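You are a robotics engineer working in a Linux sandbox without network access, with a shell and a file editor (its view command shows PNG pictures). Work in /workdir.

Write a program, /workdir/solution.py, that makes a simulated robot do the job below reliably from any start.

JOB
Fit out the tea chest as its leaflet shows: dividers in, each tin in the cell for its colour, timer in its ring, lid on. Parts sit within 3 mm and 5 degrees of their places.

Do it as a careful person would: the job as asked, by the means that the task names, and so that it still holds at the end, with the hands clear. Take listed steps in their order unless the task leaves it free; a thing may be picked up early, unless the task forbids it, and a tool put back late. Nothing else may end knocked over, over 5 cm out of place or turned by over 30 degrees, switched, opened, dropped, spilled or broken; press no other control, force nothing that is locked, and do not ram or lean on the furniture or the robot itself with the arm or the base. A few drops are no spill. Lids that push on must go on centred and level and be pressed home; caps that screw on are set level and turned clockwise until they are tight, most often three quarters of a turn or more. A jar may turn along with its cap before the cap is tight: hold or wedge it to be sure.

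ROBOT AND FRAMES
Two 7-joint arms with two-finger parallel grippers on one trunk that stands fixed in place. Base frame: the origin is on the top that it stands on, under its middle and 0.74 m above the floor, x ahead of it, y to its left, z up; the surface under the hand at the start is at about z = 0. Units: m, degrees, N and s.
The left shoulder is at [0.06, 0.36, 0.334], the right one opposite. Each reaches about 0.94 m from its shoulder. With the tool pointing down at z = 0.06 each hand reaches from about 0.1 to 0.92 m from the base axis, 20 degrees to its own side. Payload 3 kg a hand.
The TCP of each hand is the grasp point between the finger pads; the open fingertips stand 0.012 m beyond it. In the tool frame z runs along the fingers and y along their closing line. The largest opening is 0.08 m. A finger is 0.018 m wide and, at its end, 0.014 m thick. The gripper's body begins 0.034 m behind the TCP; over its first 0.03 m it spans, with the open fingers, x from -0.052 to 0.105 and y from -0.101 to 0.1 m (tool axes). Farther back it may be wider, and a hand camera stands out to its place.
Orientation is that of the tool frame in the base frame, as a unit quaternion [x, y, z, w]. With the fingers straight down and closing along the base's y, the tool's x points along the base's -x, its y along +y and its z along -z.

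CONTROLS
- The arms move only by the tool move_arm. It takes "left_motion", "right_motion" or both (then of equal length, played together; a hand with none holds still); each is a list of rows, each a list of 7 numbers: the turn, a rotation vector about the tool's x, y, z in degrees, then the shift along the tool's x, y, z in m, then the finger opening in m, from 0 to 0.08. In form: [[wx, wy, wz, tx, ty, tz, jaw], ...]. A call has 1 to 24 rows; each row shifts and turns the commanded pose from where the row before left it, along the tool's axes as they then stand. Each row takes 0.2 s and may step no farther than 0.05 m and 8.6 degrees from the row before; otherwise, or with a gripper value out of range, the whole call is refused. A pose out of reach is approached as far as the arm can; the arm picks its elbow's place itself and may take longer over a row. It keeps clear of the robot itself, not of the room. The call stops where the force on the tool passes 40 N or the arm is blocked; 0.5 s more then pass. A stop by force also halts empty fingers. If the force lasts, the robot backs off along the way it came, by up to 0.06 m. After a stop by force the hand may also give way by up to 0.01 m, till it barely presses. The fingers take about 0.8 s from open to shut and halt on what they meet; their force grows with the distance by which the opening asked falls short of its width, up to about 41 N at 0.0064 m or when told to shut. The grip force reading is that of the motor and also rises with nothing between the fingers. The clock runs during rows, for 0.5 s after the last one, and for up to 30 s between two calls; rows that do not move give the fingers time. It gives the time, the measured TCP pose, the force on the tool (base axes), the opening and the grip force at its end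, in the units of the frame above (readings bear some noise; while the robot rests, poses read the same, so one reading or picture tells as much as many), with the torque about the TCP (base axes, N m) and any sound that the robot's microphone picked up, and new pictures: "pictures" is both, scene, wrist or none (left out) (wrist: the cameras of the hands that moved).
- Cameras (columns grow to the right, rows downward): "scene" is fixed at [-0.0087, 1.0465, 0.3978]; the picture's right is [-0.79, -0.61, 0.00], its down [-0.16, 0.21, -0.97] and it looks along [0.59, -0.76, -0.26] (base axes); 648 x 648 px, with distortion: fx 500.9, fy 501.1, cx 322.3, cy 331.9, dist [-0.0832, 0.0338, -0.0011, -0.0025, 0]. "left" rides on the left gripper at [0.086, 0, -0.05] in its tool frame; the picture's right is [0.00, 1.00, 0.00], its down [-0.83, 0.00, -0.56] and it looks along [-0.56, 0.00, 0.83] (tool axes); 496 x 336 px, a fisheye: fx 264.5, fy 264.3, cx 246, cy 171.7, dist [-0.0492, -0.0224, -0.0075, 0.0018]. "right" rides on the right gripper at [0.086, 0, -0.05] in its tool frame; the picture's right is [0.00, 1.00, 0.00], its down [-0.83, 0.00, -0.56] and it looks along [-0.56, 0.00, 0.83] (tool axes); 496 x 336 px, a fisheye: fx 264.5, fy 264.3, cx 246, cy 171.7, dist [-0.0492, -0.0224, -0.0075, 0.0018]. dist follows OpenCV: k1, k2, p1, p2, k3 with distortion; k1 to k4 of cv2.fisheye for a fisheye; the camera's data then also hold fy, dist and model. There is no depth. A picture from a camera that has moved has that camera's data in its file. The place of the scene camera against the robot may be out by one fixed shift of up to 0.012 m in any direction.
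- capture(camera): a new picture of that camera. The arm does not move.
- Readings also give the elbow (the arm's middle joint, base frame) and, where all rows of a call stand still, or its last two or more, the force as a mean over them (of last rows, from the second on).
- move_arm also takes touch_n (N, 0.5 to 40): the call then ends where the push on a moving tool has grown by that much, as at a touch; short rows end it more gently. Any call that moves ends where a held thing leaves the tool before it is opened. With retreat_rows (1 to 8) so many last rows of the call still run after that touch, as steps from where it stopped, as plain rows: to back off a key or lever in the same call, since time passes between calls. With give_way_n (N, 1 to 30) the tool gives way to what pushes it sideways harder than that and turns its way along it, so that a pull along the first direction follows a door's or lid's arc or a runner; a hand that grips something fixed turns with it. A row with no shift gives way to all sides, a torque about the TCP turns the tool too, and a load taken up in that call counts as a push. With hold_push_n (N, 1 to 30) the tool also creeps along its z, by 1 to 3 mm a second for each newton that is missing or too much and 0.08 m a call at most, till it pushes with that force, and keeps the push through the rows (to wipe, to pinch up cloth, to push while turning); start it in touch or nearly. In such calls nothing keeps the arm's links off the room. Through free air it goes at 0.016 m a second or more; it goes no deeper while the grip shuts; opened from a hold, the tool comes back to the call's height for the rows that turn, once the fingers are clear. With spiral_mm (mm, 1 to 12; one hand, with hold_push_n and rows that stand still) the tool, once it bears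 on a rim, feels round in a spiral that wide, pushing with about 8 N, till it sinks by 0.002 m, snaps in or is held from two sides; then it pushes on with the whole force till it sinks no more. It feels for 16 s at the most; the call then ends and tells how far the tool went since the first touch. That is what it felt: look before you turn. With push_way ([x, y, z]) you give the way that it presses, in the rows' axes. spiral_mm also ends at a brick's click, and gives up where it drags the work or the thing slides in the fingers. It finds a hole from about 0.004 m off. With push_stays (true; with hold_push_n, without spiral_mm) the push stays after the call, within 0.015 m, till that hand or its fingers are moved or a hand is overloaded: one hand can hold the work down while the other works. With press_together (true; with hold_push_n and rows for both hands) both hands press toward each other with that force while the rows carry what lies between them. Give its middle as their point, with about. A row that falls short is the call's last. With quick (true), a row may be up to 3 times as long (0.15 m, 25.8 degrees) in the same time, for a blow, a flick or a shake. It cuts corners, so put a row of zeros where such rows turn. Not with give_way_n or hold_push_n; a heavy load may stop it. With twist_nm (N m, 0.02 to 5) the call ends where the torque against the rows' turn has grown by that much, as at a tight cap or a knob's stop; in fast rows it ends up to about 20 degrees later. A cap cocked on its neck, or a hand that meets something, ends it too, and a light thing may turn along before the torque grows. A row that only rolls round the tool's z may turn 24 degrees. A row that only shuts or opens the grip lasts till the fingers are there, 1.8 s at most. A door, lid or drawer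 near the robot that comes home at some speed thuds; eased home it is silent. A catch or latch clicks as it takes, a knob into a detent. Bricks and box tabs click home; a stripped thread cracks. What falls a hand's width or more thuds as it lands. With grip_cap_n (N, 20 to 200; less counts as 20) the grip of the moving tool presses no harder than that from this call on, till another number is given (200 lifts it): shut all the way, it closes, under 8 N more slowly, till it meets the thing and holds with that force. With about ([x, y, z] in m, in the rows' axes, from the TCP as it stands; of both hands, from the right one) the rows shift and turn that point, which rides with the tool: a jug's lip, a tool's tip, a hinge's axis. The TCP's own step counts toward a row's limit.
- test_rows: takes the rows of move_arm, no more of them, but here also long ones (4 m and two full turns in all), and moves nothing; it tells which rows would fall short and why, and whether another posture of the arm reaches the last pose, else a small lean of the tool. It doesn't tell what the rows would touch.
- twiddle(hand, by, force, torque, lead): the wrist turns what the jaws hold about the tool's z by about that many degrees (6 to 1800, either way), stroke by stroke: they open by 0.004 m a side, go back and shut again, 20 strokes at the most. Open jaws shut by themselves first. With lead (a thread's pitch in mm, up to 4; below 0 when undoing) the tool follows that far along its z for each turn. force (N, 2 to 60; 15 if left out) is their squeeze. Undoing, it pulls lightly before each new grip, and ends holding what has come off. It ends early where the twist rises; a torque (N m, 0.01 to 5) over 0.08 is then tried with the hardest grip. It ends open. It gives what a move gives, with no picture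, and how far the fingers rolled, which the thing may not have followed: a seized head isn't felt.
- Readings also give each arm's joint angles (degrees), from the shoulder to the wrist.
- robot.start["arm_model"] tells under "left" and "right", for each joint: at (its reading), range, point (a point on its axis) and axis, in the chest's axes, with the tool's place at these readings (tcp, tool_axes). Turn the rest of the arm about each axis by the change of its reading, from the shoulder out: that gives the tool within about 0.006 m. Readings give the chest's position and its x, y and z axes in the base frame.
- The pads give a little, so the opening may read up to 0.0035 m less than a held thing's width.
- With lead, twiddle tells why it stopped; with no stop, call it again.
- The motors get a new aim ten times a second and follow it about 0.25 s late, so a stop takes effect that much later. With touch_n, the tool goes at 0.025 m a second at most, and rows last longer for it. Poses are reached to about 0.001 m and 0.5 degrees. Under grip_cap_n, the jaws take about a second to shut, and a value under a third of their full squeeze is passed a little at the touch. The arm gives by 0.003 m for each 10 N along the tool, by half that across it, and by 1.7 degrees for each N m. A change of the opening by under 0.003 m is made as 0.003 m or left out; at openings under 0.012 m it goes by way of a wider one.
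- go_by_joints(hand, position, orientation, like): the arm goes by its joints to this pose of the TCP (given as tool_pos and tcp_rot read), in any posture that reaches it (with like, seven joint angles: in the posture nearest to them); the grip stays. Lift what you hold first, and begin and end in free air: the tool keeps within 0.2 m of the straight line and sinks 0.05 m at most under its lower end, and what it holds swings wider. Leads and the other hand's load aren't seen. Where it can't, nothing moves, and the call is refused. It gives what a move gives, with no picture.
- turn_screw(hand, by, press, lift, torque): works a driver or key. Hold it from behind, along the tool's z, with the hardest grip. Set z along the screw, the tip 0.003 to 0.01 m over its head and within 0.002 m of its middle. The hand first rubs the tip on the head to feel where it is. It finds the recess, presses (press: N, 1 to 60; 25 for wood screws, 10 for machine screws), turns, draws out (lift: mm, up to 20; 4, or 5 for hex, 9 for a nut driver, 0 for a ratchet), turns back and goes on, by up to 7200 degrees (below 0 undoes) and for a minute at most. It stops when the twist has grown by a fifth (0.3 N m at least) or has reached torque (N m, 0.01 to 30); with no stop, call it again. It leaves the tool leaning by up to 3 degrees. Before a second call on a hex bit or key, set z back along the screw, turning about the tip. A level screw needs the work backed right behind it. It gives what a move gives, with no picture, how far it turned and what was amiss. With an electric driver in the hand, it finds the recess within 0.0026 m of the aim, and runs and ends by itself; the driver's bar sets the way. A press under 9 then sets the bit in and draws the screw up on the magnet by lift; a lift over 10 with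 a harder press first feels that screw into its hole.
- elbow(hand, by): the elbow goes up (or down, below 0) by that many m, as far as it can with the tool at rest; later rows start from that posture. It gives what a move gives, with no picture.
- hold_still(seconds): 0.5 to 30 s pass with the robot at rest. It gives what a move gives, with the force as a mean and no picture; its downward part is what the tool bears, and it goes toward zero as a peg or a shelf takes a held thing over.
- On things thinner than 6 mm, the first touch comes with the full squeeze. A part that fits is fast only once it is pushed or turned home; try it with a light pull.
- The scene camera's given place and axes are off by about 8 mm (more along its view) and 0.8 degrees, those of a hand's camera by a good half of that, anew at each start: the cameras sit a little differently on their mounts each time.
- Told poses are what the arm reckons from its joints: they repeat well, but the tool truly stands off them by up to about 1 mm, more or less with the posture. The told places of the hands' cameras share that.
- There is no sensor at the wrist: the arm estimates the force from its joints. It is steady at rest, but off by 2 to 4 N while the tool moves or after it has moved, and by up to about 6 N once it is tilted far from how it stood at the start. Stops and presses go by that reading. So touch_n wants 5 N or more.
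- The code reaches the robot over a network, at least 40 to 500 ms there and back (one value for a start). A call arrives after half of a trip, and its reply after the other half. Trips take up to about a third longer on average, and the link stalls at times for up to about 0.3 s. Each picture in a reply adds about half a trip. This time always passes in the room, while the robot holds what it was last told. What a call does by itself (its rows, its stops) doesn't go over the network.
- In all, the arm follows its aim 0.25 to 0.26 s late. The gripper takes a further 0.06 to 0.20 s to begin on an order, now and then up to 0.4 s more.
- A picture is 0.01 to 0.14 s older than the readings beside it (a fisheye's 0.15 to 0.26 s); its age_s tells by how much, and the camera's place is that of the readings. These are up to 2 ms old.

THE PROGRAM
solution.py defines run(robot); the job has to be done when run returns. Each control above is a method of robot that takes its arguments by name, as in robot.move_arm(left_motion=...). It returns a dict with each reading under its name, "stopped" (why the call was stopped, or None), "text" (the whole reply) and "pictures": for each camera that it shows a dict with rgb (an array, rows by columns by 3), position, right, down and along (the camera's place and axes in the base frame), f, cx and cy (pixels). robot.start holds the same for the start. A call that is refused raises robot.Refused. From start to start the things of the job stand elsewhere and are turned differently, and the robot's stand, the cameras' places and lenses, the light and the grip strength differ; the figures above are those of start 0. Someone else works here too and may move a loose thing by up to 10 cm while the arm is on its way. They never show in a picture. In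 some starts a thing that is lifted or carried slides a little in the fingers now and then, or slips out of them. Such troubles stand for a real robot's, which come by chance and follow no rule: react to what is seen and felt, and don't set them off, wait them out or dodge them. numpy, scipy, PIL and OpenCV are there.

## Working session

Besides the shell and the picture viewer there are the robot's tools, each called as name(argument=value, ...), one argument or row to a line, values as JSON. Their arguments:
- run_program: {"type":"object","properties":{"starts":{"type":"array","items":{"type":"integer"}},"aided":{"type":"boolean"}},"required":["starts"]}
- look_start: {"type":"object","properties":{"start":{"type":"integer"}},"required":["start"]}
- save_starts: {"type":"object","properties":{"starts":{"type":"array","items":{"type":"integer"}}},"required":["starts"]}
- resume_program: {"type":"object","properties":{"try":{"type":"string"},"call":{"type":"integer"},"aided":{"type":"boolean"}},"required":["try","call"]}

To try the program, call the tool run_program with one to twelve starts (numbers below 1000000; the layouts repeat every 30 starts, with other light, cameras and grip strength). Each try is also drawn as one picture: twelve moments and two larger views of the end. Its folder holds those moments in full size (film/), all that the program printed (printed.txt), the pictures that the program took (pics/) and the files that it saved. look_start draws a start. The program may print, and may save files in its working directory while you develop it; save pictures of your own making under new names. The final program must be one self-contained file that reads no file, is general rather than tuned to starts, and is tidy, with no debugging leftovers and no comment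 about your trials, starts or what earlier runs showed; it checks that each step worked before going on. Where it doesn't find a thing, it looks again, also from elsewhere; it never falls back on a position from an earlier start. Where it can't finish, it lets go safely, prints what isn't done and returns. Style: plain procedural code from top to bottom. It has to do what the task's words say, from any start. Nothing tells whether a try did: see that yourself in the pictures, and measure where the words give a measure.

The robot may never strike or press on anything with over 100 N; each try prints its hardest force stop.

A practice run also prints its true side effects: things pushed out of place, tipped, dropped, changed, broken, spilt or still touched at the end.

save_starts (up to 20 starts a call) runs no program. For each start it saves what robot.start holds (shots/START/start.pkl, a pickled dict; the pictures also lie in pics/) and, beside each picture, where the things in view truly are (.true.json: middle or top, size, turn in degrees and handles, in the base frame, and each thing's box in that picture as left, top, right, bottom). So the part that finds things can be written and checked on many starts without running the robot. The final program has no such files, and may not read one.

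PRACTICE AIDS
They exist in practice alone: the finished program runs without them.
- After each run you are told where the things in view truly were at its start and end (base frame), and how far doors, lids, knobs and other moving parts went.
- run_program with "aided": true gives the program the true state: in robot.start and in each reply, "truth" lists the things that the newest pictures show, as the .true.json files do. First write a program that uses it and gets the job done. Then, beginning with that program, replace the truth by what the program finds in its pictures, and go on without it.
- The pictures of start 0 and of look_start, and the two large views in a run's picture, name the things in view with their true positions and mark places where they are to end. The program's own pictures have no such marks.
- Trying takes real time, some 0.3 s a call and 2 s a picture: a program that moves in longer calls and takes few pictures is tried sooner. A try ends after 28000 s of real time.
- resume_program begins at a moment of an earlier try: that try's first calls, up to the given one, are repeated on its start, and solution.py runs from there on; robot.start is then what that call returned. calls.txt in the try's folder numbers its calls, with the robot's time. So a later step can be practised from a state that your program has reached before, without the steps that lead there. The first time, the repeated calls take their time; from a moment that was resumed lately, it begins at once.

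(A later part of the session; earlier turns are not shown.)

```bash
cd /workdir && for s in 25 31 32 33 34 35 36 37 38 39; do echo "== $s"; grep -v "so far" runs/015_start$s/trace.txt | awk '/^ *[0-9]+ > /{n=$3" "$4} /settle/{st=$0} /move short/{sh=$0} / lower \(/{if(n!~/tin|timer/) print substr(n,1,8), substr($0,12,42)} /did not go down/{print substr(n,1,8), "JAM", substr(sh,index(sh,") (")+2)} /move short/{if(n~/lid/) print "   lid stop", substr(sh,index(sh,") (")+2)}' | sed 's/-0\.0/0/g' | paste -sd';' | cut -c1-420; done; sed -n '/> blue tin 0/,/> blue tin 2/p' runs/015_start33/trace.txt | cut -c1-170; grep -h -B3 "slipped" runs/015_start{25,33,39}/trace.txt | cut -c1-170
```

```text
== 25
long div (0.2 -0.1 28.4 | 0 0.2 -0.1) F [0.1, 0.;first sh (-29.9 -0.6 10.6 | -90.0 0.1 0.1) F [2.2, ;second s (29.5 0.8 16.8 | -90.0 0.1 -0.1) F [-1.7, ;   lid stop (-0.2 1.2 60.0 | -180.0 -0.1 0.0);   lid stop (0.1 0.7 59.5 | -180.0 -0.1 0.0);lid 1 JAM (0.1 0.7 59.5 | -180.0 -0.1 0.0);   lid stop (-0.5 0.0 54.2 | -180.0 0 0.1);lid 2 (-0.5 0.0 54.2 | -180.0 0 0.1) F [0.7, 
== 31
long div JAM (-2.7 0.5 54.3 | -0.1 -0.1 -0.1);long div (-0.4 -0.3 10.6 | 0.0 0.0 0.0) F [0.0, -1.;first sh (-29.6 1.6 10.0 | -89.9 0.3 0.2) F [-4.2, ;second s JAM (29.7 1.1 54.2 | -90.0 0 -0.2);second s JAM (30.1 1.2 31.3 | -90.0 -0.4 0.0);second s (30.3 0.3 10.9 | -89.9 -0.2 0.1) F [-0.8, ;   lid stop (-0.6 0.7 51.9 | -180.0 0 0.1);lid 0 (-0.6 0.7 51.9 | -180.0 0 0.1) F [-1.1,
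== 32
long div (-1.9 -0.1 21.2 | 0.1 0.2 -0.1) F [0.3, -0;first sh (-29.9 1.8 9.9 | -90.1 0.2 0.2) F [-0.5, 1;second s JAM (29.9 1.6 54.2 | -90.1 0.0 0);second s (30.1 1.5 10.8 | -89.9 0.0 0.1) F [-1.2, 0;   lid stop (-0.1 -0.6 54.2 | 179.7 0.1 -0.2);lid 0 (-0.1 -0.6 54.2 | 179.7 0.1 -0.2) F [-0.1,
== 33
long div (-0.5 -0.4 21.3 | 0 0 -0.2) F [2.1, ;first sh (-30.0 0.9 9.9 | -90.1 0 0.1) F [-2.8, ;second s JAM (29.4 2.6 54.0 | -89.8 0.5 0);second s JAM (29.7 1.4 53.0 | -90.1 0.6 0.0);second s (30.4 0.3 10.8 | -90.0 0.0 0.4) F [-0.6, -;   lid stop (-0.6 0.7 58.4 | 179.8 0 0.1);   lid stop (-1.0 2.0 54.8 | 179.7 0 -0.1);lid 0 (-1.0 2.0 54.8 | 179.7 0 -0.1) F [-1.3,
== 34
long div (-0.4 0.6 15.2 | 179.9 0.1 0.1) F [-0.3, 2;first sh (-30.3 -1.3 10.4 | -90.1 0.4 -0.1) F [3.5,;second s (29.6 0.2 10.3 | -90.1 0.2 -0.1) F [0.7, -;   lid stop (-0.5 0.7 53.7 | 180.0 0 0.0);lid 0 (-0.5 0.7 53.7 | 180.0 0 0.0) F [3.2, 1
== 35
long div (0.2 0.7 10.5 | 0.2 0.0 0) F [2.1, -6.7;first sh (-29.8 1.6 10.0 | -90.0 0.1 0.1) F [-4.2, ;second s (30.3 1.6 10.7 | -90.0 0.1 0.0) F [-1.2, -;   lid stop (0.2 0.6 56.2 | -179.7 0.1 0.0);   lid stop (0.4 -0.6 52.9 | -179.6 0.1 0.0);lid 0 (0.4 -0.6 52.9 | -179.6 0.1 0.0) F [-1.1, 
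== 36
long div (0.4 0.4 28.9 | 179.9 0.0 -0.1) F [0.2, 3.;first sh (-30.0 -1.6 9.8 | -89.9 0.2 0.3) F [2.0, 1;second s (30.1 -1.2 10.3 | -90.1 -0.1 0.1) F [0.2, ;   lid stop (-0.1 1.0 51.0 | -179.5 0.3 -0.2);lid 0 (-0.1 1.0 51.0 | -179.5 0.3 -0.2) F [3.0, 
== 37
long div (0.3 -0.1 10.3 | 0.1 0 -0.1) F [-0.9, 0;first sh (-29.4 1.6 10.0 | -90.1 0.1 0.3) F [-4.5, ;second s (30.5 1.0 15.0 | -90.1 0.1 -0.1) F [-0.8, ;   lid stop (-0.1 1.1 49.6 | -179.9 -0.2 -0.2);lid 0 (-0.1 1.1 49.6 | -179.9 -0.2 -0.2) F [-1.6
== 38
long div (0.6 0.4 20.9 | -179.8 0.2 0) F [0.1, -;first sh (-30.3 -0.6 10.4 | -89.8 -0.1 -0.1) F [2.2;second s (30.2 -1.6 9.9 | -90.1 0.2 0.1) F [6.0, 1.
== 39
long div (-1.0 0.2 11.0 | 179.9 -0.1 -0.1) F [0.1, ;first sh (-29.8 -1.5 10.4 | -90.0 -0.1 -0.2) F [1.1;second s (29.8 -0.9 10.7 | -89.9 -0.1 -0.2) F [0.2,;   lid stop (-0.8 1.0 52.8 | -179.9 0.1 -0.6);lid 1 (-0.8 1.0 52.8 | -179.9 0.1 -0.6) F [-0.8,
307 > blue tin 0 t=588 real 1026
307  - pick_up
310  joints left took 1.3 s [-44.0, -38.5, -0.9, 153.3, -0.7, 65.1, -44.3]
312  plan_grasp left cramp 0 s0 [12. 10. -0.] open 0.052
315  fit [315] blue tin 0.05 d(3.6 0.2 0.1 | 0.1 0.0 -0.0)
315  PRINT blue tin: the blue tin is not where it was
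315 > blue tin 1 t=600 real 1038
324  search [318, 321, 324] blue tin 0.99 (368.5 316.1 3.9 | 10.7 0.0 -0.3)
324  - pick_up
328  plan_grasp left cramp 0 s0 [-4. 10. -0.] open 0.052
331  fit [331] blue tin 0.85 d(-0.1 0.0 -0.4 | -0.4 -0.0 0.0)
333  fit [333] blue tin 0.83 d(0.2 0.1 -0.0 | -0.0 -0.1 -0.0)
335  set_jaw 0.0330
337  - line_up
339  !! move_arm left stopped in row 5 (left hand): the held thing left  {'heard': 'thud'} [0.2, -1.2, 0.8] [0.368, 0.3163, 0.1723] 0.0
339  PRINT blue tin: the blue tin slipped out of the fingers
339 > blue tin 2 t=634 real 1077
442  fit [442] lid 0.82 d(0.8 0.6 1.0 | 0.1 -0.0 0.1)
444  set_jaw 0.0273
445  !! move_arm right stopped in row 6 (right hand): the held thing left  [-0.4, 0.3, 0.6] [0.3846, -0.2754, 0.0854] 0.0
445  PRINT lid: the lid slipped out of the fingers
--
335  set_jaw 0.0330
337  - line_up
339  !! move_arm left stopped in row 5 (left hand): the held thing left  {'heard': 'thud'} [0.2, -1.2, 0.8] [0.368, 0.3163, 0.1723] 0.0
339  PRINT blue tin: the blue tin slipped out of the fingers
--
394  set_jaw 0.0331
396  - line_up
398  !! move_arm left stopped in row 10 (left hand): the held thing left {'heard': 'thud'} [-0.4, 0.1, 0.6] [0.3509, 0.2885, 0.1726] 0.0
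398  PRINT yellow tin: the yellow tin slipped out of the fingers
--
418  set_jaw 0.0277
420  - line_up
422  !! move_arm right stopped in row 4 (right hand): the held thing left  [0.0, 0.2, -1.4] [0.4118, -0.1625, 0.1564] 0.0
422  PRINT lid: the lid slipped out of the fingers
```

```bash
cd /workdir && wc -l src/*.py dev/*.py && cat src/a_head.py src/b_shapes.py
```

```text
    95 src/a_head.py
   128 src/b_shapes.py
   245 src/c_fit.py
   157 src/d_search.py
   126 src/e_arms.py
   133 src/f_plan.py
    85 src/g_look.py
   144 src/h_work.py
    17 dev/chest_track.py
    34 dev/colours.py
    20 dev/data.py
    75 dev/geo.py
    33 dev/geo_chest.py
    19 dev/geo_chest2.py
    23 dev/geo_parts.py
    21 dev/geo_tin.py
     6 dev/h_x.py
    96 dev/hook_log.py
    33 dev/hook_probe.py
    32 dev/hook_probe2.py
    13 dev/hook_truth.py
     1 dev/lay_data.py
    23 dev/layouts.py
    54 dev/motion.py
    57 dev/off.py
    13 dev/sheet.py
     4 dev/sub.py
    23 dev/tsearch.py
   117 dev/vis0.py
    12 dev/zoom.py
  1839 total
"""Fit out the tea chest as its leaflet shows: dividers, tins, timer, lid.

Each thing is modelled as a few convex solids. The hand cameras find it by its
colours and then fit the model's edges to the pictures. A part is fitted again
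in the hand, together with the chest, just before it is set in.

Poses are 4 x 4 matrices in metres; the models' measures are in millimetres.
"""
import itertools

import cv2
import numpy as np
from numpy.linalg import inv, norm
from scipy.linalg import block_diag
from scipy.spatial import ConvexHull
from scipy.spatial.transform import Rotation

MM = 0.001
HANDS = ('left', 'right')
OTHER = {'left': 'right', 'right': 'left'}
SIDE = {'left': 1, 'right': -1}

# The leaflet's steps in their order: each part and its seat (x, y, z) in the
# chest's frame, where x runs toward the ring and y toward the back.
STEPS = {
    'long divider': (0, 0, 10),
    'first short divider': (-30.1, 0, 10),
    'second short divider': (30.1, 0, 10),
    'red tin': (-60.2, 30.1, 10),
    'green tin': (0, 30.1, 10),
    'blue tin': (60.2, 30.1, 10),
    'yellow tin': (-60.2, -30.1, 10),
    'black tin': (0, -30.1, 10),
    'orange tin': (60.2, -30.1, 10),
    'timer': (124.1, 0, 10),
    'lid': (0, 0, 54),
}
TINS = [name for name in STEPS if name.endswith('tin')]

# The materials' colours, once a picture is balanced on the table's own ('ground').
COLOURS = {
    'ground': (140, 145, 125), 'paper': (165, 155, 141), 'floor': (112, 91, 83), 'dark': (76, 49, 36),
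    'light': (112, 84, 52), 'brass': (160, 118, 46), 'sand': (128, 91, 95), 'red': (118, 36, 33),
    'green': (42, 80, 40), 'blue': (40, 59, 102), 'yellow': (152, 118, 26), 'black': (38, 36, 35), 'orange': (155, 73, 22),
}


class Setback(Exception):
    """Something did not go as planned; the step is taken up again from how things then stand."""


# ---------------------------------------------------------------- geometry

def frame(position=(0, 0, 0), yaw=0.0, pitch=0.0, roll=0.0):
    pose = np.eye(4)
    pose[:3, :3] = Rotation.from_euler('ZYX', [yaw, pitch, roll], degrees=True).as_matrix()
    pose[:3, 3] = position
    return pose


def twist(six):
    """The pose for a shift and a rotation vector."""
    pose = np.eye(4)
    pose[:3, :3] = Rotation.from_rotvec(six[3:]).as_matrix()
    pose[:3, 3] = six[:3]
    return pose


def untwist(pose):
    return np.concatenate([pose[:3, 3], Rotation.from_matrix(pose[:3, :3]).as_rotvec()])


def apply(pose, points):
    return points @ pose[:3, :3].T + pose[:3, 3]


def shifted(pose, x=0.0, y=0.0, z=0.0):
    moved = pose.copy()
    moved[:3, 3] += (x, y, z)
    return moved


def apart(one, other):
    """The distance (m) and the angle (degrees) between two poses."""
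    six = untwist(inv(one) @ other)
    return norm(six[:3]), np.degrees(norm(six[3:]))


def heading(pose):
    return np.degrees(np.arctan2(pose[1, 0], pose[0, 0]))


def spread(shift_mm, turn_degrees):
    """Standard deviations for the six parts of a twist."""
    return np.concatenate([np.broadcast_to(shift_mm, 3) * MM, np.radians(np.broadcast_to(turn_degrees, 3))])
# ------------------------------------------------------------------ models

def solid(corners_mm, material):
    """A convex solid. Edges of the material 'unsure' are never measured."""
    corners = np.array(corners_mm, float) * MM
    hull = ConvexHull(corners)
    planes, face = np.unique(np.round(hull.equations, 6) + 0.0, axis=0, return_inverse=True)
    face = face.ravel()
    edges = np.array([(*np.delete(triangle, k), face[i], face[j])
                      for i, triangle in enumerate(hull.simplices)
                      for k, j in enumerate(hull.neighbors[i]) if i < j and face[i] != face[j]])
    wire = np.vstack([np.linspace(corners[a], corners[b], 2 + int(norm(corners[a] - corners[b]) / 0.005))
                      for a, b in edges[:, :2]])
    _, distinct = np.unique(np.round(wire / 0.003), axis=0, return_index=True)
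    middle = (corners.min(0) + corners.max(0)) / 2
    return {'corners': corners, 'planes': planes, 'edges': edges, 'wire': wire[distinct], 'material': material,
            'middle': middle, 'radius': norm(corners - middle, axis=1).max()}


def box(xs, ys, zs):
    return list(itertools.product(xs, ys, zs))


def lathe(profile, sides=24):
    """Corners of a round body from its (radius, height) pairs."""
    grown = 2 / (1 + np.cos(np.pi / sides))
    return [(grown * radius * np.cos(angle), grown * radius * np.sin(angle), z)
            for radius, z in profile for angle in np.arange(sides) * 2 * np.pi / sides]


def chest_model():
    solids = [solid(box((-97.45, 97.45), (-67.55, 67.55), (2, 10)), 'dark'),
              solid(box((97.45, 145), (-30.1, 30.1), (2, 9.7)), 'dark'),
              solid(box((-22, 22), (-68, -67.5), (17, 47)), 'unsure')]
    for side in (-1, 1):
        solids.append(solid(box((-97.45, 97.45), (side * 61.1, side * 67.55), (2.1, 53.9)), 'dark'))
        solids.append(solid(box((side * 91.1, side * 97.45), (-61.1, 61.1), (2.1, 53.9)), 'dark'))
        for span in ((-90.2, -32.8), (-27.4, 27.4), (32.8, 90.2)):
            solids.append(solid(box(span, (side * 58.25, side * 61), (10, 61.3)), 'light'))
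        for span in ((-60.2, -2.7), (2.7, 60.2)):
            solids.append(solid(box((side * 88.25, side * 91), span, (10, 61.3)), 'light'))
    ring = ((15.2, 9.7), (16.7, 9.7), (16.7, 22.6), (15.95, 23.1), (15.2, 22.6))
    for angles in np.radians([(start, start + 18) for start in range(0, 360, 18)]):
        solids.append(solid([(124.1 + r * np.cos(a), r * np.sin(a), z) for a in angles for r, z in ring], 'brass'))
    return solids


def divider_model(pieces, clips):
    """From its pieces (x span, z span); the tray's clips hide its foot at two places."""
    solids = []
    for span, (low, high) in pieces:
        solids.append(solid(box(span, (-2, 2), (low, min(high, 46.7))), 'light'))
        if high > 46.7:
            solids.append(solid(box(span, (-2, 2), (46.7, high)), 'dark'))
    return solids + [solid(box((x - 9, x + 9), (-2.2, 2.2), (0, 16)), 'unsure') for x in (-clips, clips)]


def tin_model(colour):
    """Body, cap, collar, the labels' print and the labels."""
    bulges = [np.array(way) / norm(way) * 3.5 + 22.5 for way in box((0, 1), (0, 1), (0, 1))[1:-1]]
    body = [np.multiply(signs, bulge + (1, 1, 0)) + (0, 0, 26)
            for signs in box((-1, 1), (-1, 1), (-1, 1)) for bulge in bulges]
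    solids = [solid(body, colour), solid(lathe([(17, 55.5), (17, 72), (16, 73)]), colour),
              solid(lathe([(17, 52), (17, 55.5)]), 'unsure'),
              solid(box((-16, 16), (-27.2, 27.2), (24, 32)), 'unsure'), solid(box((-27.2, 27.2), (-16, 16), (24, 32)), 'unsure')]
    for face in ((-27.1, -27), (27, 27.1)):
        solids += [solid(box((-20, 20), face, (21, 35)), 'paper'), solid(box(face, (-20, 20), (21, 35)), 'paper')]
    return solids


def lid_model():
    return [solid(box((-97.3, 97.3), (-67.3, 67.3), (0, 37)), 'dark'),
            solid(lathe([(14, 54), (14, 58), (12, 60)]), 'brass'),
            solid(lathe([(14, 37), (14, 54)]), 'unsure')]


def timer_model():
    """Two caps and the sand; the glass between them hardly shows."""
    return [solid(lathe([(13, 64), (13, 69), (12, 70)]), 'brass'),
            solid(lathe([(12, 0), (13, 1), (13, 6)]), 'brass'),
            solid(lathe([(11, 6), (11, 10)]), 'unsure'),
            solid(lathe([(7, 10), (8.5, 14), (7.7, 18), (3.5, 24)]), 'sand')]


def leaflet_model():
    """A leaning board with its two large dark prints, given by their corners across and up the board."""
    prints = ([(41, 13), (41, 80), (140, 80), (140, 13)], [(-149, 28), (-135, 85), (-67, 72), (-62, 44), (-80, 14)])
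    return [solid([(x, y, z) for x in (-210, 210) for y, z in ((-96, 0), (97, 0), (97, 265), (90, 265))], 'ground'),
            *(solid([(x, y + 0.575 * up, 0.819 * up) for x, up in corners for y in (-96.5, -93)], 'dark') for corners in prints)]


def hand_model(opening):
    """The fingers come first, then the body, the camera and the wrist."""
    solids = []
    for side in (-1, 1):
        tip, knuckle = side * (opening / MM / 2 + np.array([(0, 14.5), (0, 28)]))
        solids.append(solid(box((-9.5, 9.5), tip, (-11, 12.5)), 'unsure'))
        solids.append(solid(box((-10, 10), tip, (-10,)) + box((-12, 12), knuckle, (-38,)), 'unsure'))
    return solids + HAND_BODY


HAND_BODY = [solid(box((-32, 32), (-102, 102), (-105, -35)), 'unsure'),
             solid(box((-53, -30), (-45, 45), (-85, -42)), 'unsure'),
             solid(box((30, 106), (-25, 25), (-85, -34)), 'unsure'),
             solid(lathe([(50, -100), (60, -200), (60, -290)], 12), 'unsure')]
LONG_PIECES = [((-91, 91), (0, 25)), ((-91, -32.7), (25, 50)), ((-27.5, 27.5), (25, 50)), ((32.7, 91), (25, 50))]
SHORT_PIECES = [((-60.8, 60.8), (25, 50)), ((-60.8, -2.6), (0, 25)), ((2.6, 60.8), (0, 25))]
MODELS = {
    'chest': chest_model(),
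    'long divider': divider_model(LONG_PIECES, 55),
    'first short divider': divider_model(SHORT_PIECES, 36),
    'second short divider': divider_model(SHORT_PIECES, 36),
    **{name: tin_model(name.split()[0]) for name in TINS},
    'timer': timer_model(),
    'lid': lid_model(),
    'leaflet': leaflet_model(),
}
# Coarser shapes, for keeping clear of things.
BULK = {
    **{name: [solid(np.vstack([part['corners'] for part in solids]) / MM, 'unsure')] for name, solids in MODELS.items()},
    **{name: [solid(box((-27, 27), (-27, 27), (0, 52)), 'unsure'), solid(lathe([(17, 52), (17, 73)], 16), 'unsure')]
       for name in TINS},
    'lid': [MODELS['lid'][0], solid(lathe([(14, 37), (14, 60)], 16), 'unsure')],
    'chest': [solid(box(xs, ys, (0, top)), 'unsure') for xs, ys, top in (
        ((-97.4, 97.4), (-67.4, 67.4), 10), ((97.4, 145), (-30, 30), 10), ((107, 141), (-17, 17), 23.5),
        ((-97.4, -88.4), (-67.4, 67.4), 62), ((88.4, 97.4), (-67.4, 67.4), 62),
        ((-97.4, 97.4), (-67.4, -58.4), 62), ((-97.4, 97.4), (58.4, 67.4), 62))],
}
```

```bash
cd /workdir && cat src/c_fit.py src/d_search.py
```

```text
# ---------------------------------------------------------------- pictures

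def tool_pose(job, hand):
    reading = job['reading']
    pose = frame(reading[hand + '_tool_pos'])
    pose[:3, :3] = Rotation.from_quat(reading[hand + '_tcp_rot']).as_matrix()
    return pose


def where(job, name, view=None):
    """A thing's pose in the base frame; it may ride on a hand or on the chest."""
    thing = job['things'][name]
    if thing['on'] in HANDS:
        return (view['tools'][thing['on']] if view else tool_pose(job, thing['on'])) @ thing['pose']
    return where(job, 'chest') @ thing['pose'] if thing['on'] == 'chest' else thing['pose']


def note(job, name, pose, on=None):
    """Keep a thing's base-frame pose, relative to what it rides on."""
    carrier = np.eye(4) if on is None else where(job, on) if on == 'chest' else tool_pose(job, on)
    job['things'][name] = {'pose': inv(carrier) @ pose, 'on': on}


def lose(job, name):
    """Forget a thing's pose, but for the place where to begin looking for it."""
    job['leads'][name] = where(job, name)[:3, 3] * (1, 1, 0)
    del job['things'][name]


def known(job):
    return [name for name, thing in job['things'].items() if thing['on'] != 'chest' or 'chest' in job['things']]


def photograph(job, hand):
    """A picture from a hand at rest, with all that is needed to measure in it."""
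    picture = job['robot'].capture(camera=hand)['pictures'][hand]
    u, _, vt = np.linalg.svd(np.column_stack([picture['right'], picture['down'], picture['along']]))
    told = frame(picture['position'])
    told[:3, :3] = u @ vt
    angles = np.linspace(0, 1.3, 600)
    radii = angles * np.polyval([*picture['dist'][::-1], 1], angles ** 2)
    view = {'hand': hand, 'told': told, 'sway': np.eye(4), 'rgb': picture['rgb'].astype(np.float32),
            'focal': np.array([picture['f'], picture['fy']]), 'centre': np.array([picture['cx'], picture['cy']]),
            'angles': angles, 'radii': radii, 'tools': {each: tool_pose(job, each) for each in HANDS},
            'hands': {each: hand_model(job['reading'][each + '_gripper_width']) for each in HANDS}}
    return develop(job, view)


def develop(job, view):
    """Balance the colours, and give each pixel its odds of showing each material."""
    if view['hand'] not in job['balance']:
        table = np.mgrid[0.15:0.5:0.005, -0.25:0.3:0.005, 0:1].reshape(3, -1).T
        pixels = project(view, apply(inv(camera_pose(job, view)), table))
        colours = sample(view['rgb'], pixels[in_picture(view, pixels)])
        greenest = colours[np.argsort(tints(colours)[:, 0])][len(colours) // 12:len(colours) // 3]
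        job['balance'][view['hand']] = np.float32(COLOURS['ground']) / np.median(greenest, 0)
    view['rgb'] = view['rgb'] * job['balance'][view['hand']]
    seen, odds = tints(cv2.GaussianBlur(view['rgb'], (0, 0), 0.6)), dict.fromkeys(COLOURS, 0)
    for (material, colour), (glare, weight) in itertools.product(COLOURS.items(), ((0, 1), (0.022, 0.4), (0.065, 0.15))):
        tint = tints(255 * ((np.float32(colour) / 255) ** 2.2 + glare) ** (1 / 2.2))
        width = 0.035 + 0.09 * float(norm(tint[:2] - (0.035, 0.09)))
        distance = np.square(seen - tint) @ np.float32([width, width, 0.35]) ** -2
        odds[material] += weight / width * (1 + distance / 6) ** -4.5
    total = sum(odds.values())
    view['odds'] = {material: each / total for material, each in odds.items()}
    return view


def tints(rgb):
    """Red against green, green against blue, and brightness."""
    return np.log(rgb + 8) @ np.float32([[1, 0, 1 / 3], [-1, 1, 1 / 3], [0, -1, 1 / 3]])


def camera_pose(job, view):
    return view['told'] @ job['mount'][view['hand']] @ view['sway']


def project(view, points):
    """Pixels for points in the camera's frame."""
    across = np.hypot(points[..., 0], points[..., 1]) + 1e-12
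    radius = np.interp(np.arctan2(across, points[..., 2]), view['angles'], view['radii'], right=9.0)
    return points[..., :2] * (radius / across)[..., None] * view['focal'] + view['centre']


def rays(view, pixels):
    offset = (pixels - view['centre']) / view['focal']
    radius = norm(offset, axis=-1, keepdims=True) + 1e-12
    angle = np.interp(radius, view['radii'], view['angles'])
    return np.concatenate([offset * np.sin(angle) / radius, np.cos(angle)], -1)


def in_picture(view, pixels, margin=5):
    size = np.array(view['rgb'].shape[1::-1])
    return (np.all((pixels > margin) & (pixels < size - 1 - margin), -1)
            & (norm((pixels - view['centre']) / view['focal'], axis=-1) < 0.9))


def sample(image, pixels):
    grid = pixels.reshape(len(pixels), -1, 2).astype(np.float32)
    values = cv2.remap(image, grid[..., 0], grid[..., 1], cv2.INTER_LINEAR, borderMode=cv2.BORDER_REPLICATE)
    return values.reshape(*pixels.shape[:-1], *image.shape[2:])


def scene(job, view, without=None):
    """The hands and the known things, each as (pose in the camera's frame, solids)."""
    to_camera = inv(camera_pose(job, view))
    return ([(to_camera @ view['tools'][hand], view['hands'][hand]) for hand in HANDS]
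            + [(to_camera @ where(job, name, view), MODELS[name]) for name in known(job) if name != without])


def cast(bodies, directions):
    """For each ray from the camera the number of the first solid that it meets, or -1."""
    nearest, met = np.full(len(directions), np.inf), np.full(len(directions), -1)
    number = -1
    for pose, solids in bodies:
        eye, ways = inv(pose)[:3, 3], directions @ pose[:3, :3]
        for part in solids:
            number += 1
            toward = part['middle'] - eye
            along = ways @ toward
            close = np.flatnonzero((toward @ toward - along ** 2 < part['radius'] ** 2) & (along > -part['radius']))
            if len(close):
                slope = ways[close] @ part['planes'][:, :3].T
                reach = -(part['planes'] @ [*eye, 1]) / np.where(np.abs(slope) < 1e-12, 1e-12, slope)
                enter = np.where(slope < 0, reach, -np.inf).max(1)
                leave = np.where(slope >= 0, reach, np.inf).min(1)
                hit = (enter < leave) & (enter > 0) & (enter < nearest[close])
                nearest[close[hit]], met[close[hit]] = enter[hit], number
    return met


# ------------------------------------------------------------ fitting edges

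def rim_points(view, pose, solids):
    """Points every three pixels along the solids' silhouettes: place, outward way, tangent, solid's number."""
    eye, found = inv(pose)[:3, 3], [np.empty((0, 10))]
    for number, part in enumerate(solids):
        facing = part['planes'] @ [*eye, 1] > 0
        edges = part['edges'][facing[part['edges'][:, 2]] != facing[part['edges'][:, 3]]]
        if len(edges):
            starts, ends = part['corners'][edges[:, 0]], part['corners'][edges[:, 1]]
            outward = np.cross(starts - eye, ends - eye)
            lengths = norm(outward, axis=1) / norm(starts - eye, axis=1) / norm(ends - eye, axis=1) * view['focal'][0]
            stations = np.arange(1.5, lengths.sum() - 1e-6, 3.0)
            k = np.searchsorted(np.cumsum(lengths), stations)
            points = ends[k] + (starts - ends)[k] * ((np.cumsum(lengths)[k] - stations) / lengths[k])[:, None]
            outward = outward[k] * np.sign(np.sum(outward[k] * (points - part['middle']), 1))[:, None]
            found.append(np.column_stack([points, outward, (ends - starts)[k], np.full(len(k), number)]))
    found = np.vstack(found)
    return found[:, :3], found[:, 3:6], found[:, 6:9], found[:, 9]


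def outline(job, view, name):
    """The points of a thing's edges that this view shows between two different materials."""
    pose = inv(camera_pose(job, view)) @ where(job, name, view)
    points, outward, tangents, owners = rim_points(view, pose, MODELS[name])
    pixels = project(view, apply(pose, points))
    along, out = (project(view, apply(pose, points + 1e-4 * way / (norm(way, axis=1, keepdims=True) + 1e-15))) - pixels
                  for way in (tangents, outward))
    along /= norm(along, axis=1, keepdims=True) + 1e-12
    normals = along[:, ::-1] * (1, -1)
    normals *= np.sign(np.sum(normals * out, 1))[:, None]
    shown = np.flatnonzero(in_picture(view, pixels))
    probes = np.stack([(pixels + a * normals + b * along)[shown]
                       for size, b in ((0.4, 0), (2.2, 0), (1, 2), (1, -2)) for a in (-size, size)], 1)
    bodies = [(pose, MODELS[name])] + scene(job, view, without=name)
    met = cast(bodies, rays(view, probes).reshape(-1, 3)).reshape(-1, 8)
    materials = np.array([part['material'] for _, solids in bodies for part in solids] + ['ground'])[met]
    clean = ((met[:, 0] == owners[shown]) & (materials[:, 0] != materials[:, 1]) & ~np.isin(materials, ('unsure', 'sand')).any(1)
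             & np.all(materials[:, 0::2] == materials[:, :1], 1) & np.all(materials[:, 1::2] == materials[:, 1:2], 1))
    colours = np.log(np.array([[COLOURS[each] for each in pair] for pair in materials[clean, :2]]).reshape(-1, 2, 3) + 12.0)
    contrast = colours[:, 1] - colours[:, 0]
    contrast -= 0.7 * contrast.mean(1, keepdims=True)
    keep = shown[clean]
    return {'pose': pose, 'points': points[keep], 'pixels': pixels[keep], 'normals': normals[keep],
            'contrast': contrast / norm(contrast, axis=1, keepdims=True)}


def measure(view, edge, reach):
    """How far along its normal each edge point lies from the edge in the picture, and how strong that is."""
    normals, rows = edge['normals'], np.arange(len(edge['normals']))
    stations = np.arange(-reach - 3, reach + 3.01, 0.5)
    line = edge['pixels'][:, None] + stations[:, None] * normals[:, None]
    profile = sum(sample(view['rgb'], line + k * (normals[:, ::-1] * (1, -1))[:, None]) for k in (-1, 0, 1)) / 3
    level = np.einsum('nrc,nc->nr', np.log(profile + 12), edge['contrast'])
    rise, stations = (level[:, 4:] - level[:, :-4])[:, 4:-4], stations[6:-6]
    best = np.argmax(rise * np.exp(-0.5 * (stations / (0.9 * reach)) ** 2), 1)
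    # Blur acts on linear light, so the edge's middle is found there.
    window = (profile[rows[:, None], best[:, None] + np.arange(13)] / 255) ** 2.2
    level = np.einsum('nrc,nc->nr', window, window[:, 9:12].mean(1) - window[:, 1:4].mean(1))
    slope = level[:, 2:] - level[:, :-2]
    peak = np.argmax(slope[:, 2:-2], 1) + 2
    weight = np.maximum(slope - 0.45 * slope[rows, peak][:, None], 0) * (np.abs(np.arange(11) - peak[:, None]) <= 4)
    return stations[best] + 0.5 * (weight @ (np.arange(11) - 5)) / (weight.sum(1) + 1e-12), rise[rows, best]


def firmness(loose, pose):
    """The weight on a body's own twist, for a spread that is given in the frame in which it has this pose."""
    turn = pose[:3, :3]
    scaled = np.block([[turn, np.cross(pose[:3, 3], turn.T).T], [np.zeros((3, 3)), turn]]) / loose[:, None]
    return scaled.T @ scaled


def fit(job, views, freedom, reaches, calibrate=False):
    """Move the things named in freedom, each within its spread, till their edges lie on those in the views.

    The spread of a held thing is taken about the tool's axes. Returns for each thing the number
    of its edge points in view and the share of them that the pictures bear out.
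    """
    things = job['things']
    slots = [(things[name], 'pose', things[name]['pose'], loose) for name, loose in freedom.items()]
    slots += [(view, 'sway', np.eye(4), job['slack'][view['hand']] if view['hand'] == views[0]['hand'] else spread(2, 0.2))
              for view in views]
    if calibrate:
        slots.append((job['mount'], views[0]['hand'], np.eye(4), spread(4, 0.6)))
    stiffness = block_diag(*(firmness(loose, expected if holder.get('on') in HANDS else np.eye(4)) for holder, _, expected, loose in slots))
    for reach in reaches:
        blocks, offsets, owners = [np.empty((0, 6 * len(slots)))], [[]], [[]]
        for (v, view), (t, name) in itertools.product(enumerate(views), enumerate(freedom)):
            edge = outline(job, view, name)
            if len(edge['points']):
                offset, strength = measure(view, edge, reach)
                seen = apply(edge['pose'], edge['points'])
                gradient = np.column_stack([np.sum((project(view, seen + 1e-5 * axis) - edge['pixels']) * edge['normals'], 1)
                                            for axis in np.eye(3)]) / 1e-5
                own = gradient @ edge['pose'][:3, :3]
                block = np.zeros((len(seen), len(slots), 6))
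                block[:, t] = np.hstack([own, np.cross(edge['points'], own)])
                block[:, len(freedom) + v] = -np.hstack([gradient, np.cross(seen, gradient)])
                if calibrate:
                    block[:, -1] = block[:, len(freedom) + v]
                blocks.append(block.reshape(len(seen), -1))
                offsets.append(np.where(strength > 0.1, offset, 1e3))
                owners.append(np.full(len(seen), t))
        jacobian, offsets, owners = np.vstack(blocks), np.concatenate(offsets), np.concatenate(owners)
        strayed = np.concatenate([untwist(inv(expected) @ holder[key]) for holder, key, expected, _ in slots])
        step = np.zeros(len(strayed))
        for width in np.geomspace(reach, max(0.5, reach / 6), 8):
            weighted = jacobian.T / (1 + ((offsets - jacobian @ step) / width) ** 2) ** 2
            step = np.linalg.solve(weighted @ jacobian + stiffness, weighted @ offsets - stiffness @ strayed)
        for (holder, key, _, _), six in zip(slots, step.reshape(-1, 6)):
            holder[key] = holder[key] @ twist(six)
    borne_out = np.abs(offsets - jacobian @ step) < 0.8
    return {name: (np.sum(owners == t), np.sum(borne_out[owners == t]) / max(1, np.sum(owners == t)))
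            for t, name in enumerate(freedom)}
# ---------------------------------------------------------- finding things

CELL = 0.003
TABLE = np.moveaxis(np.mgrid[0.03:0.76:CELL, -0.72:0.8:CELL], 0, -1)
STANDING = spread((4, 4, 0.7), (0.3, 0.3, 4))
LOOSE = spread((4, 4, 3), (4, 4, 5))
HELD = spread((1.5, 1, 1.5), (0.7, 2, 1.5))
SEATED = spread((0.7, 0.7, 0.5), 0.5)
NEAR, WIDE = (4, 3, 2), (9, 6, 3, 2)


def looks(name):
    """The materials that a thing's pixels are taken for; glare makes yellow and brass alike."""
    if name in ('timer', 'yellow tin'):
        return ['brass', 'yellow'] + ['sand'] * (name == 'timer')
    return [name.split()[0]] if name in TINS else ['dark'] if name in ('lid', 'leaflet') else ['dark', 'light']


def attitudes(name):
    """The ways a thing can rest on a top, each with the turn after which it looks the same."""
    if 'divider' in name:
        return [(np.eye(4), 180), (frame((0, 0.025, 0.002), roll=90), 360)]
    if name in TINS:
        return [(np.eye(4), 90), (frame((0, 0.036, 0.027), roll=90), 360)]
    if name == 'timer':
        return [(np.eye(4), 1), (frame((0, 0.035, 0.013), roll=90), 360)]
    return [(np.eye(4), 180 if name == 'lid' else 360)]


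def evidence(job, view, name):
    """For each pixel the odds of the thing's colours, and how far no known thing accounts for the pixel."""
    height, width = view['rgb'].shape[:2]
    pixels = np.moveaxis(np.mgrid[0:height:2, 0:width:2][::-1], 0, -1) + 0.5
    bodies = scene(job, view, without=name)
    materials = np.array(['unsure' if solids is MODELS['leaflet'] else part['material'] for _, solids in bodies for part in solids] + [''])
    shown = materials[cast(bodies, rays(view, pixels).reshape(-1, 3))].reshape(pixels.shape[:2])
    free = cv2.erode(np.float32(in_picture(view, pixels) & ~np.isin(shown, ['unsure', *looks(name)])), np.ones((3, 3)))
    free, shown = (each.repeat(2, 0).repeat(2, 1)[:height, :width] for each in (free, shown))
    free = free * (1 - sum(odds * (shown == material) for material, odds in view['odds'].items()))
    return np.float32(np.dstack([free * cv2.dilate(sum(view['odds'][material] for material in looks(name)), np.ones((2, 2))), free]))


def hull(job, views, images, level):
    """How surely each place over the table, at this height, has a thing's colours in all views."""
    total = 0
    for view, image in zip(views, images):
        pixels = project(view, apply(inv(camera_pose(job, view)), np.dstack([TABLE, np.full(TABLE.shape[:2], level)])))
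        total = total + cv2.remap(image, np.float32(pixels), None, cv2.INTER_LINEAR)
    return np.float32((total[..., 0] / np.maximum(total[..., 1], 1.5)) ** 2)


def candidates(job, views, images, name, attitude, symmetry):
    """The poses in this attitude at which the thing fills its hull best: (score, pose), the best first."""
    solids = [part for part in MODELS[name] if part['material'] in looks(name)]
    corners = apply(attitude, np.vstack([part['corners'] for part in solids]))
    half = int(norm(corners[:, :2], axis=1).max() / CELL) + 6
    plane = np.moveaxis(np.mgrid[-half:half + 1, -half:half + 1], 0, -1) * CELL
    levels = np.linspace(0.002, corners[:, 2].max() - 0.002, 5 if corners[:, 2].max() > 0.01 else 1)
    layers = []
    for level in levels:
        points = apply(inv(attitude), np.dstack([plane, np.full(plane.shape[:2], level)]))
        inside = np.float32(np.any([np.all(points @ part['planes'][:, :3].T + part['planes'][:, 3] < 0.0005, -1) for part in solids], 0))
        shell = cv2.dilate(inside, np.ones((9, 9))) - cv2.dilate(inside, np.ones((3, 3)))
        if inside.any():
            layers.append((hull(job, views, images, level + 0.002), inside / inside.sum() - shell / shell.sum()))
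    filled = np.argwhere(sum(layer[0] for layer in layers) > 0.1 * len(layers))
    if not len(filled):
        return []
    window = tuple(slice(max(0, low - half), high + half) for low, high in zip(filled.min(0), filled.max(0)))
    yaws = np.linspace(0, symmetry, int(symmetry * half / 110) + 1, endpoint=False)
    scores = np.array([sum(cv2.filter2D(layer[window], -1, cv2.warpAffine(shape, cv2.getRotationMatrix2D((half, half), yaw, 1), shape.shape))
                           for layer, shape in layers) for yaw in yaws]) / len(layers)
    places, found = np.dstack([TABLE[window], np.full(scores.shape[1:], 0.002)]), []
    while len(found) < 6 and scores.max() > max(0.05, 0.4 * found[0][0] if found else 0):
        k, i, j = np.unravel_index(np.argmax(scores), scores.shape)
        pose = frame(places[i, j], yaws[k])
        found.append((scores[k, i, j], pose @ attitude))
        near = np.all(np.abs(apply(inv(pose), places)[..., :2]) < 0.008 + 0.7 * np.abs(corners[:, :2]).max(0), -1)
        for alike in np.flatnonzero(np.abs((yaws - yaws[k] + symmetry / 2) % symmetry - symmetry / 2) < 20):
            scores[alike][near] = 0
    return [pose for _, pose in found]


def best_fit(job, views, name, poses, freedom, reaches, to_beat=0.0):
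    """Fit a thing from each of these poses and keep the fit that is borne out best, if it beats the given share.

    Gives the share of its edges that are borne out, or 0 where nothing was changed.
    """
    before = {each: job['things'][each]['pose'] for each in freedom}
    best = (-np.inf, 0.0, before)
    for pose in poses:
        for each in freedom:
            job['things'][each]['pose'] = pose if each == name else before[each]
        count, share = fit(job, views, freedom, reaches)[name]
        if count >= 25 and share > to_beat and count * (share - 0.5) > best[0]:
            best = (count * (share - 0.5), share, {each: job['things'][each]['pose'] for each in freedom})
    for each, pose in best[2].items():
        job['things'][each]['pose'] = pose
    return best[1]


def follow(job, views, name, freedom):
    """Fit a thing anew where it is thought to be, or else close by. Gives the share of its edges that are borne out."""
    pose = job['things'][name]['pose']
    share = best_fit(job, views, name, [pose], freedom, NEAR)
    if share >= 0.75:
        return share
    if job['things'][name]['on'] in HANDS:
        others = [frame((0, 0, slide), pitch=swing) @ pose for swing in (0, 6, -6, 13, -13, 22, -22) for slide in (0, 0.006)]
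    else:
        others = [shifted(pose, x, y) for x, y in ((0, 0), (0.007, 0), (-0.007, 0), (0, 0.007), (0, -0.007))]
    return best_fit(job, views, name, others, freedom, WIDE, share + 0.12) or share


def search(job, views, name):
    """Find a thing anywhere on the table in these views. Tells whether it is there; a doubtful sighting is kept as a lead."""
    images = [evidence(job, view, name) for view in views]
    others = [(where(job, other), BULK[other]) for other in known(job)]
    freedom, share = {name: LOOSE if name in TINS else spread((8, 8, 2), (0.5, 0.5, 5))}, 0.0
    note(job, name, np.eye(4))
    for attitude, symmetry in attitudes(name):
        if share < 0.8:
            poses = [pose for pose in candidates(job, views, images, name, attitude, symmetry) if gap(pose, BULK[name], others) > -0.012]
            share = best_fit(job, views, name, poses, freedom, WIDE, share) or share
            if 'divider' in name and share:
                share = best_fit(job, views, name, [where(job, name) @ frame((x, 0, 0)) for x in (0, -0.008, 0.008)], freedom, NEAR)
    if share >= (0.72 if 'divider' in name else 0.58):
        return True
    if share > 0.4:
        lose(job, name)
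    else:
        del job['things'][name]
    return False


def agreement(job, view, name):
    """How much of a thing's outline has its colours, and how much of them lies just outside it."""
    stray = evidence(job, view, name)[::2, ::2, 0]
    pixels = np.moveaxis(np.mgrid[0:stray.shape[0], 0:stray.shape[1]][::-1], 0, -1) * 2.0
    bodies = [(inv(camera_pose(job, view)) @ where(job, name, view), MODELS[name])] + scene(job, view, without=name)
    met = cast(bodies, rays(view, pixels).reshape(-1, 3)).reshape(stray.shape)
    own = np.isin(met, [k for k, part in enumerate(MODELS[name]) if part['material'] in looks(name)])
    around = (cv2.dilate(np.float32(own), np.ones((11, 11))) > 0) & ~np.isin(met, range(len(MODELS[name])))
    odds = sum(view['odds'][material] for material in looks(name))[::2, ::2]
    return odds[own].sum() / max(own.sum(), 20), stray[around].sum() / max(own.sum(), 20)


def sits(job, views, name):
    """Whether the views show a part where the job's notes have it, in its seat."""
    if name in TINS or name == 'timer':
        fill, spill = np.mean([agreement(job, view, name) for view in views], 0)
        return fill >= 0.4 and spill <= 0.25
    seat, corners = job['things'][name]['pose'], BULK[name][0]['corners']
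    share = best_fit(job, views, name, [seat], {name: LOOSE if name == 'lid' else SEATED}, NEAR)
    off = norm(apply(job['things'][name]['pose'], corners) - apply(seat, corners), axis=1).max()
    job['things'][name]['pose'] = seat
    return share >= 0.5 and off < 0.003
```

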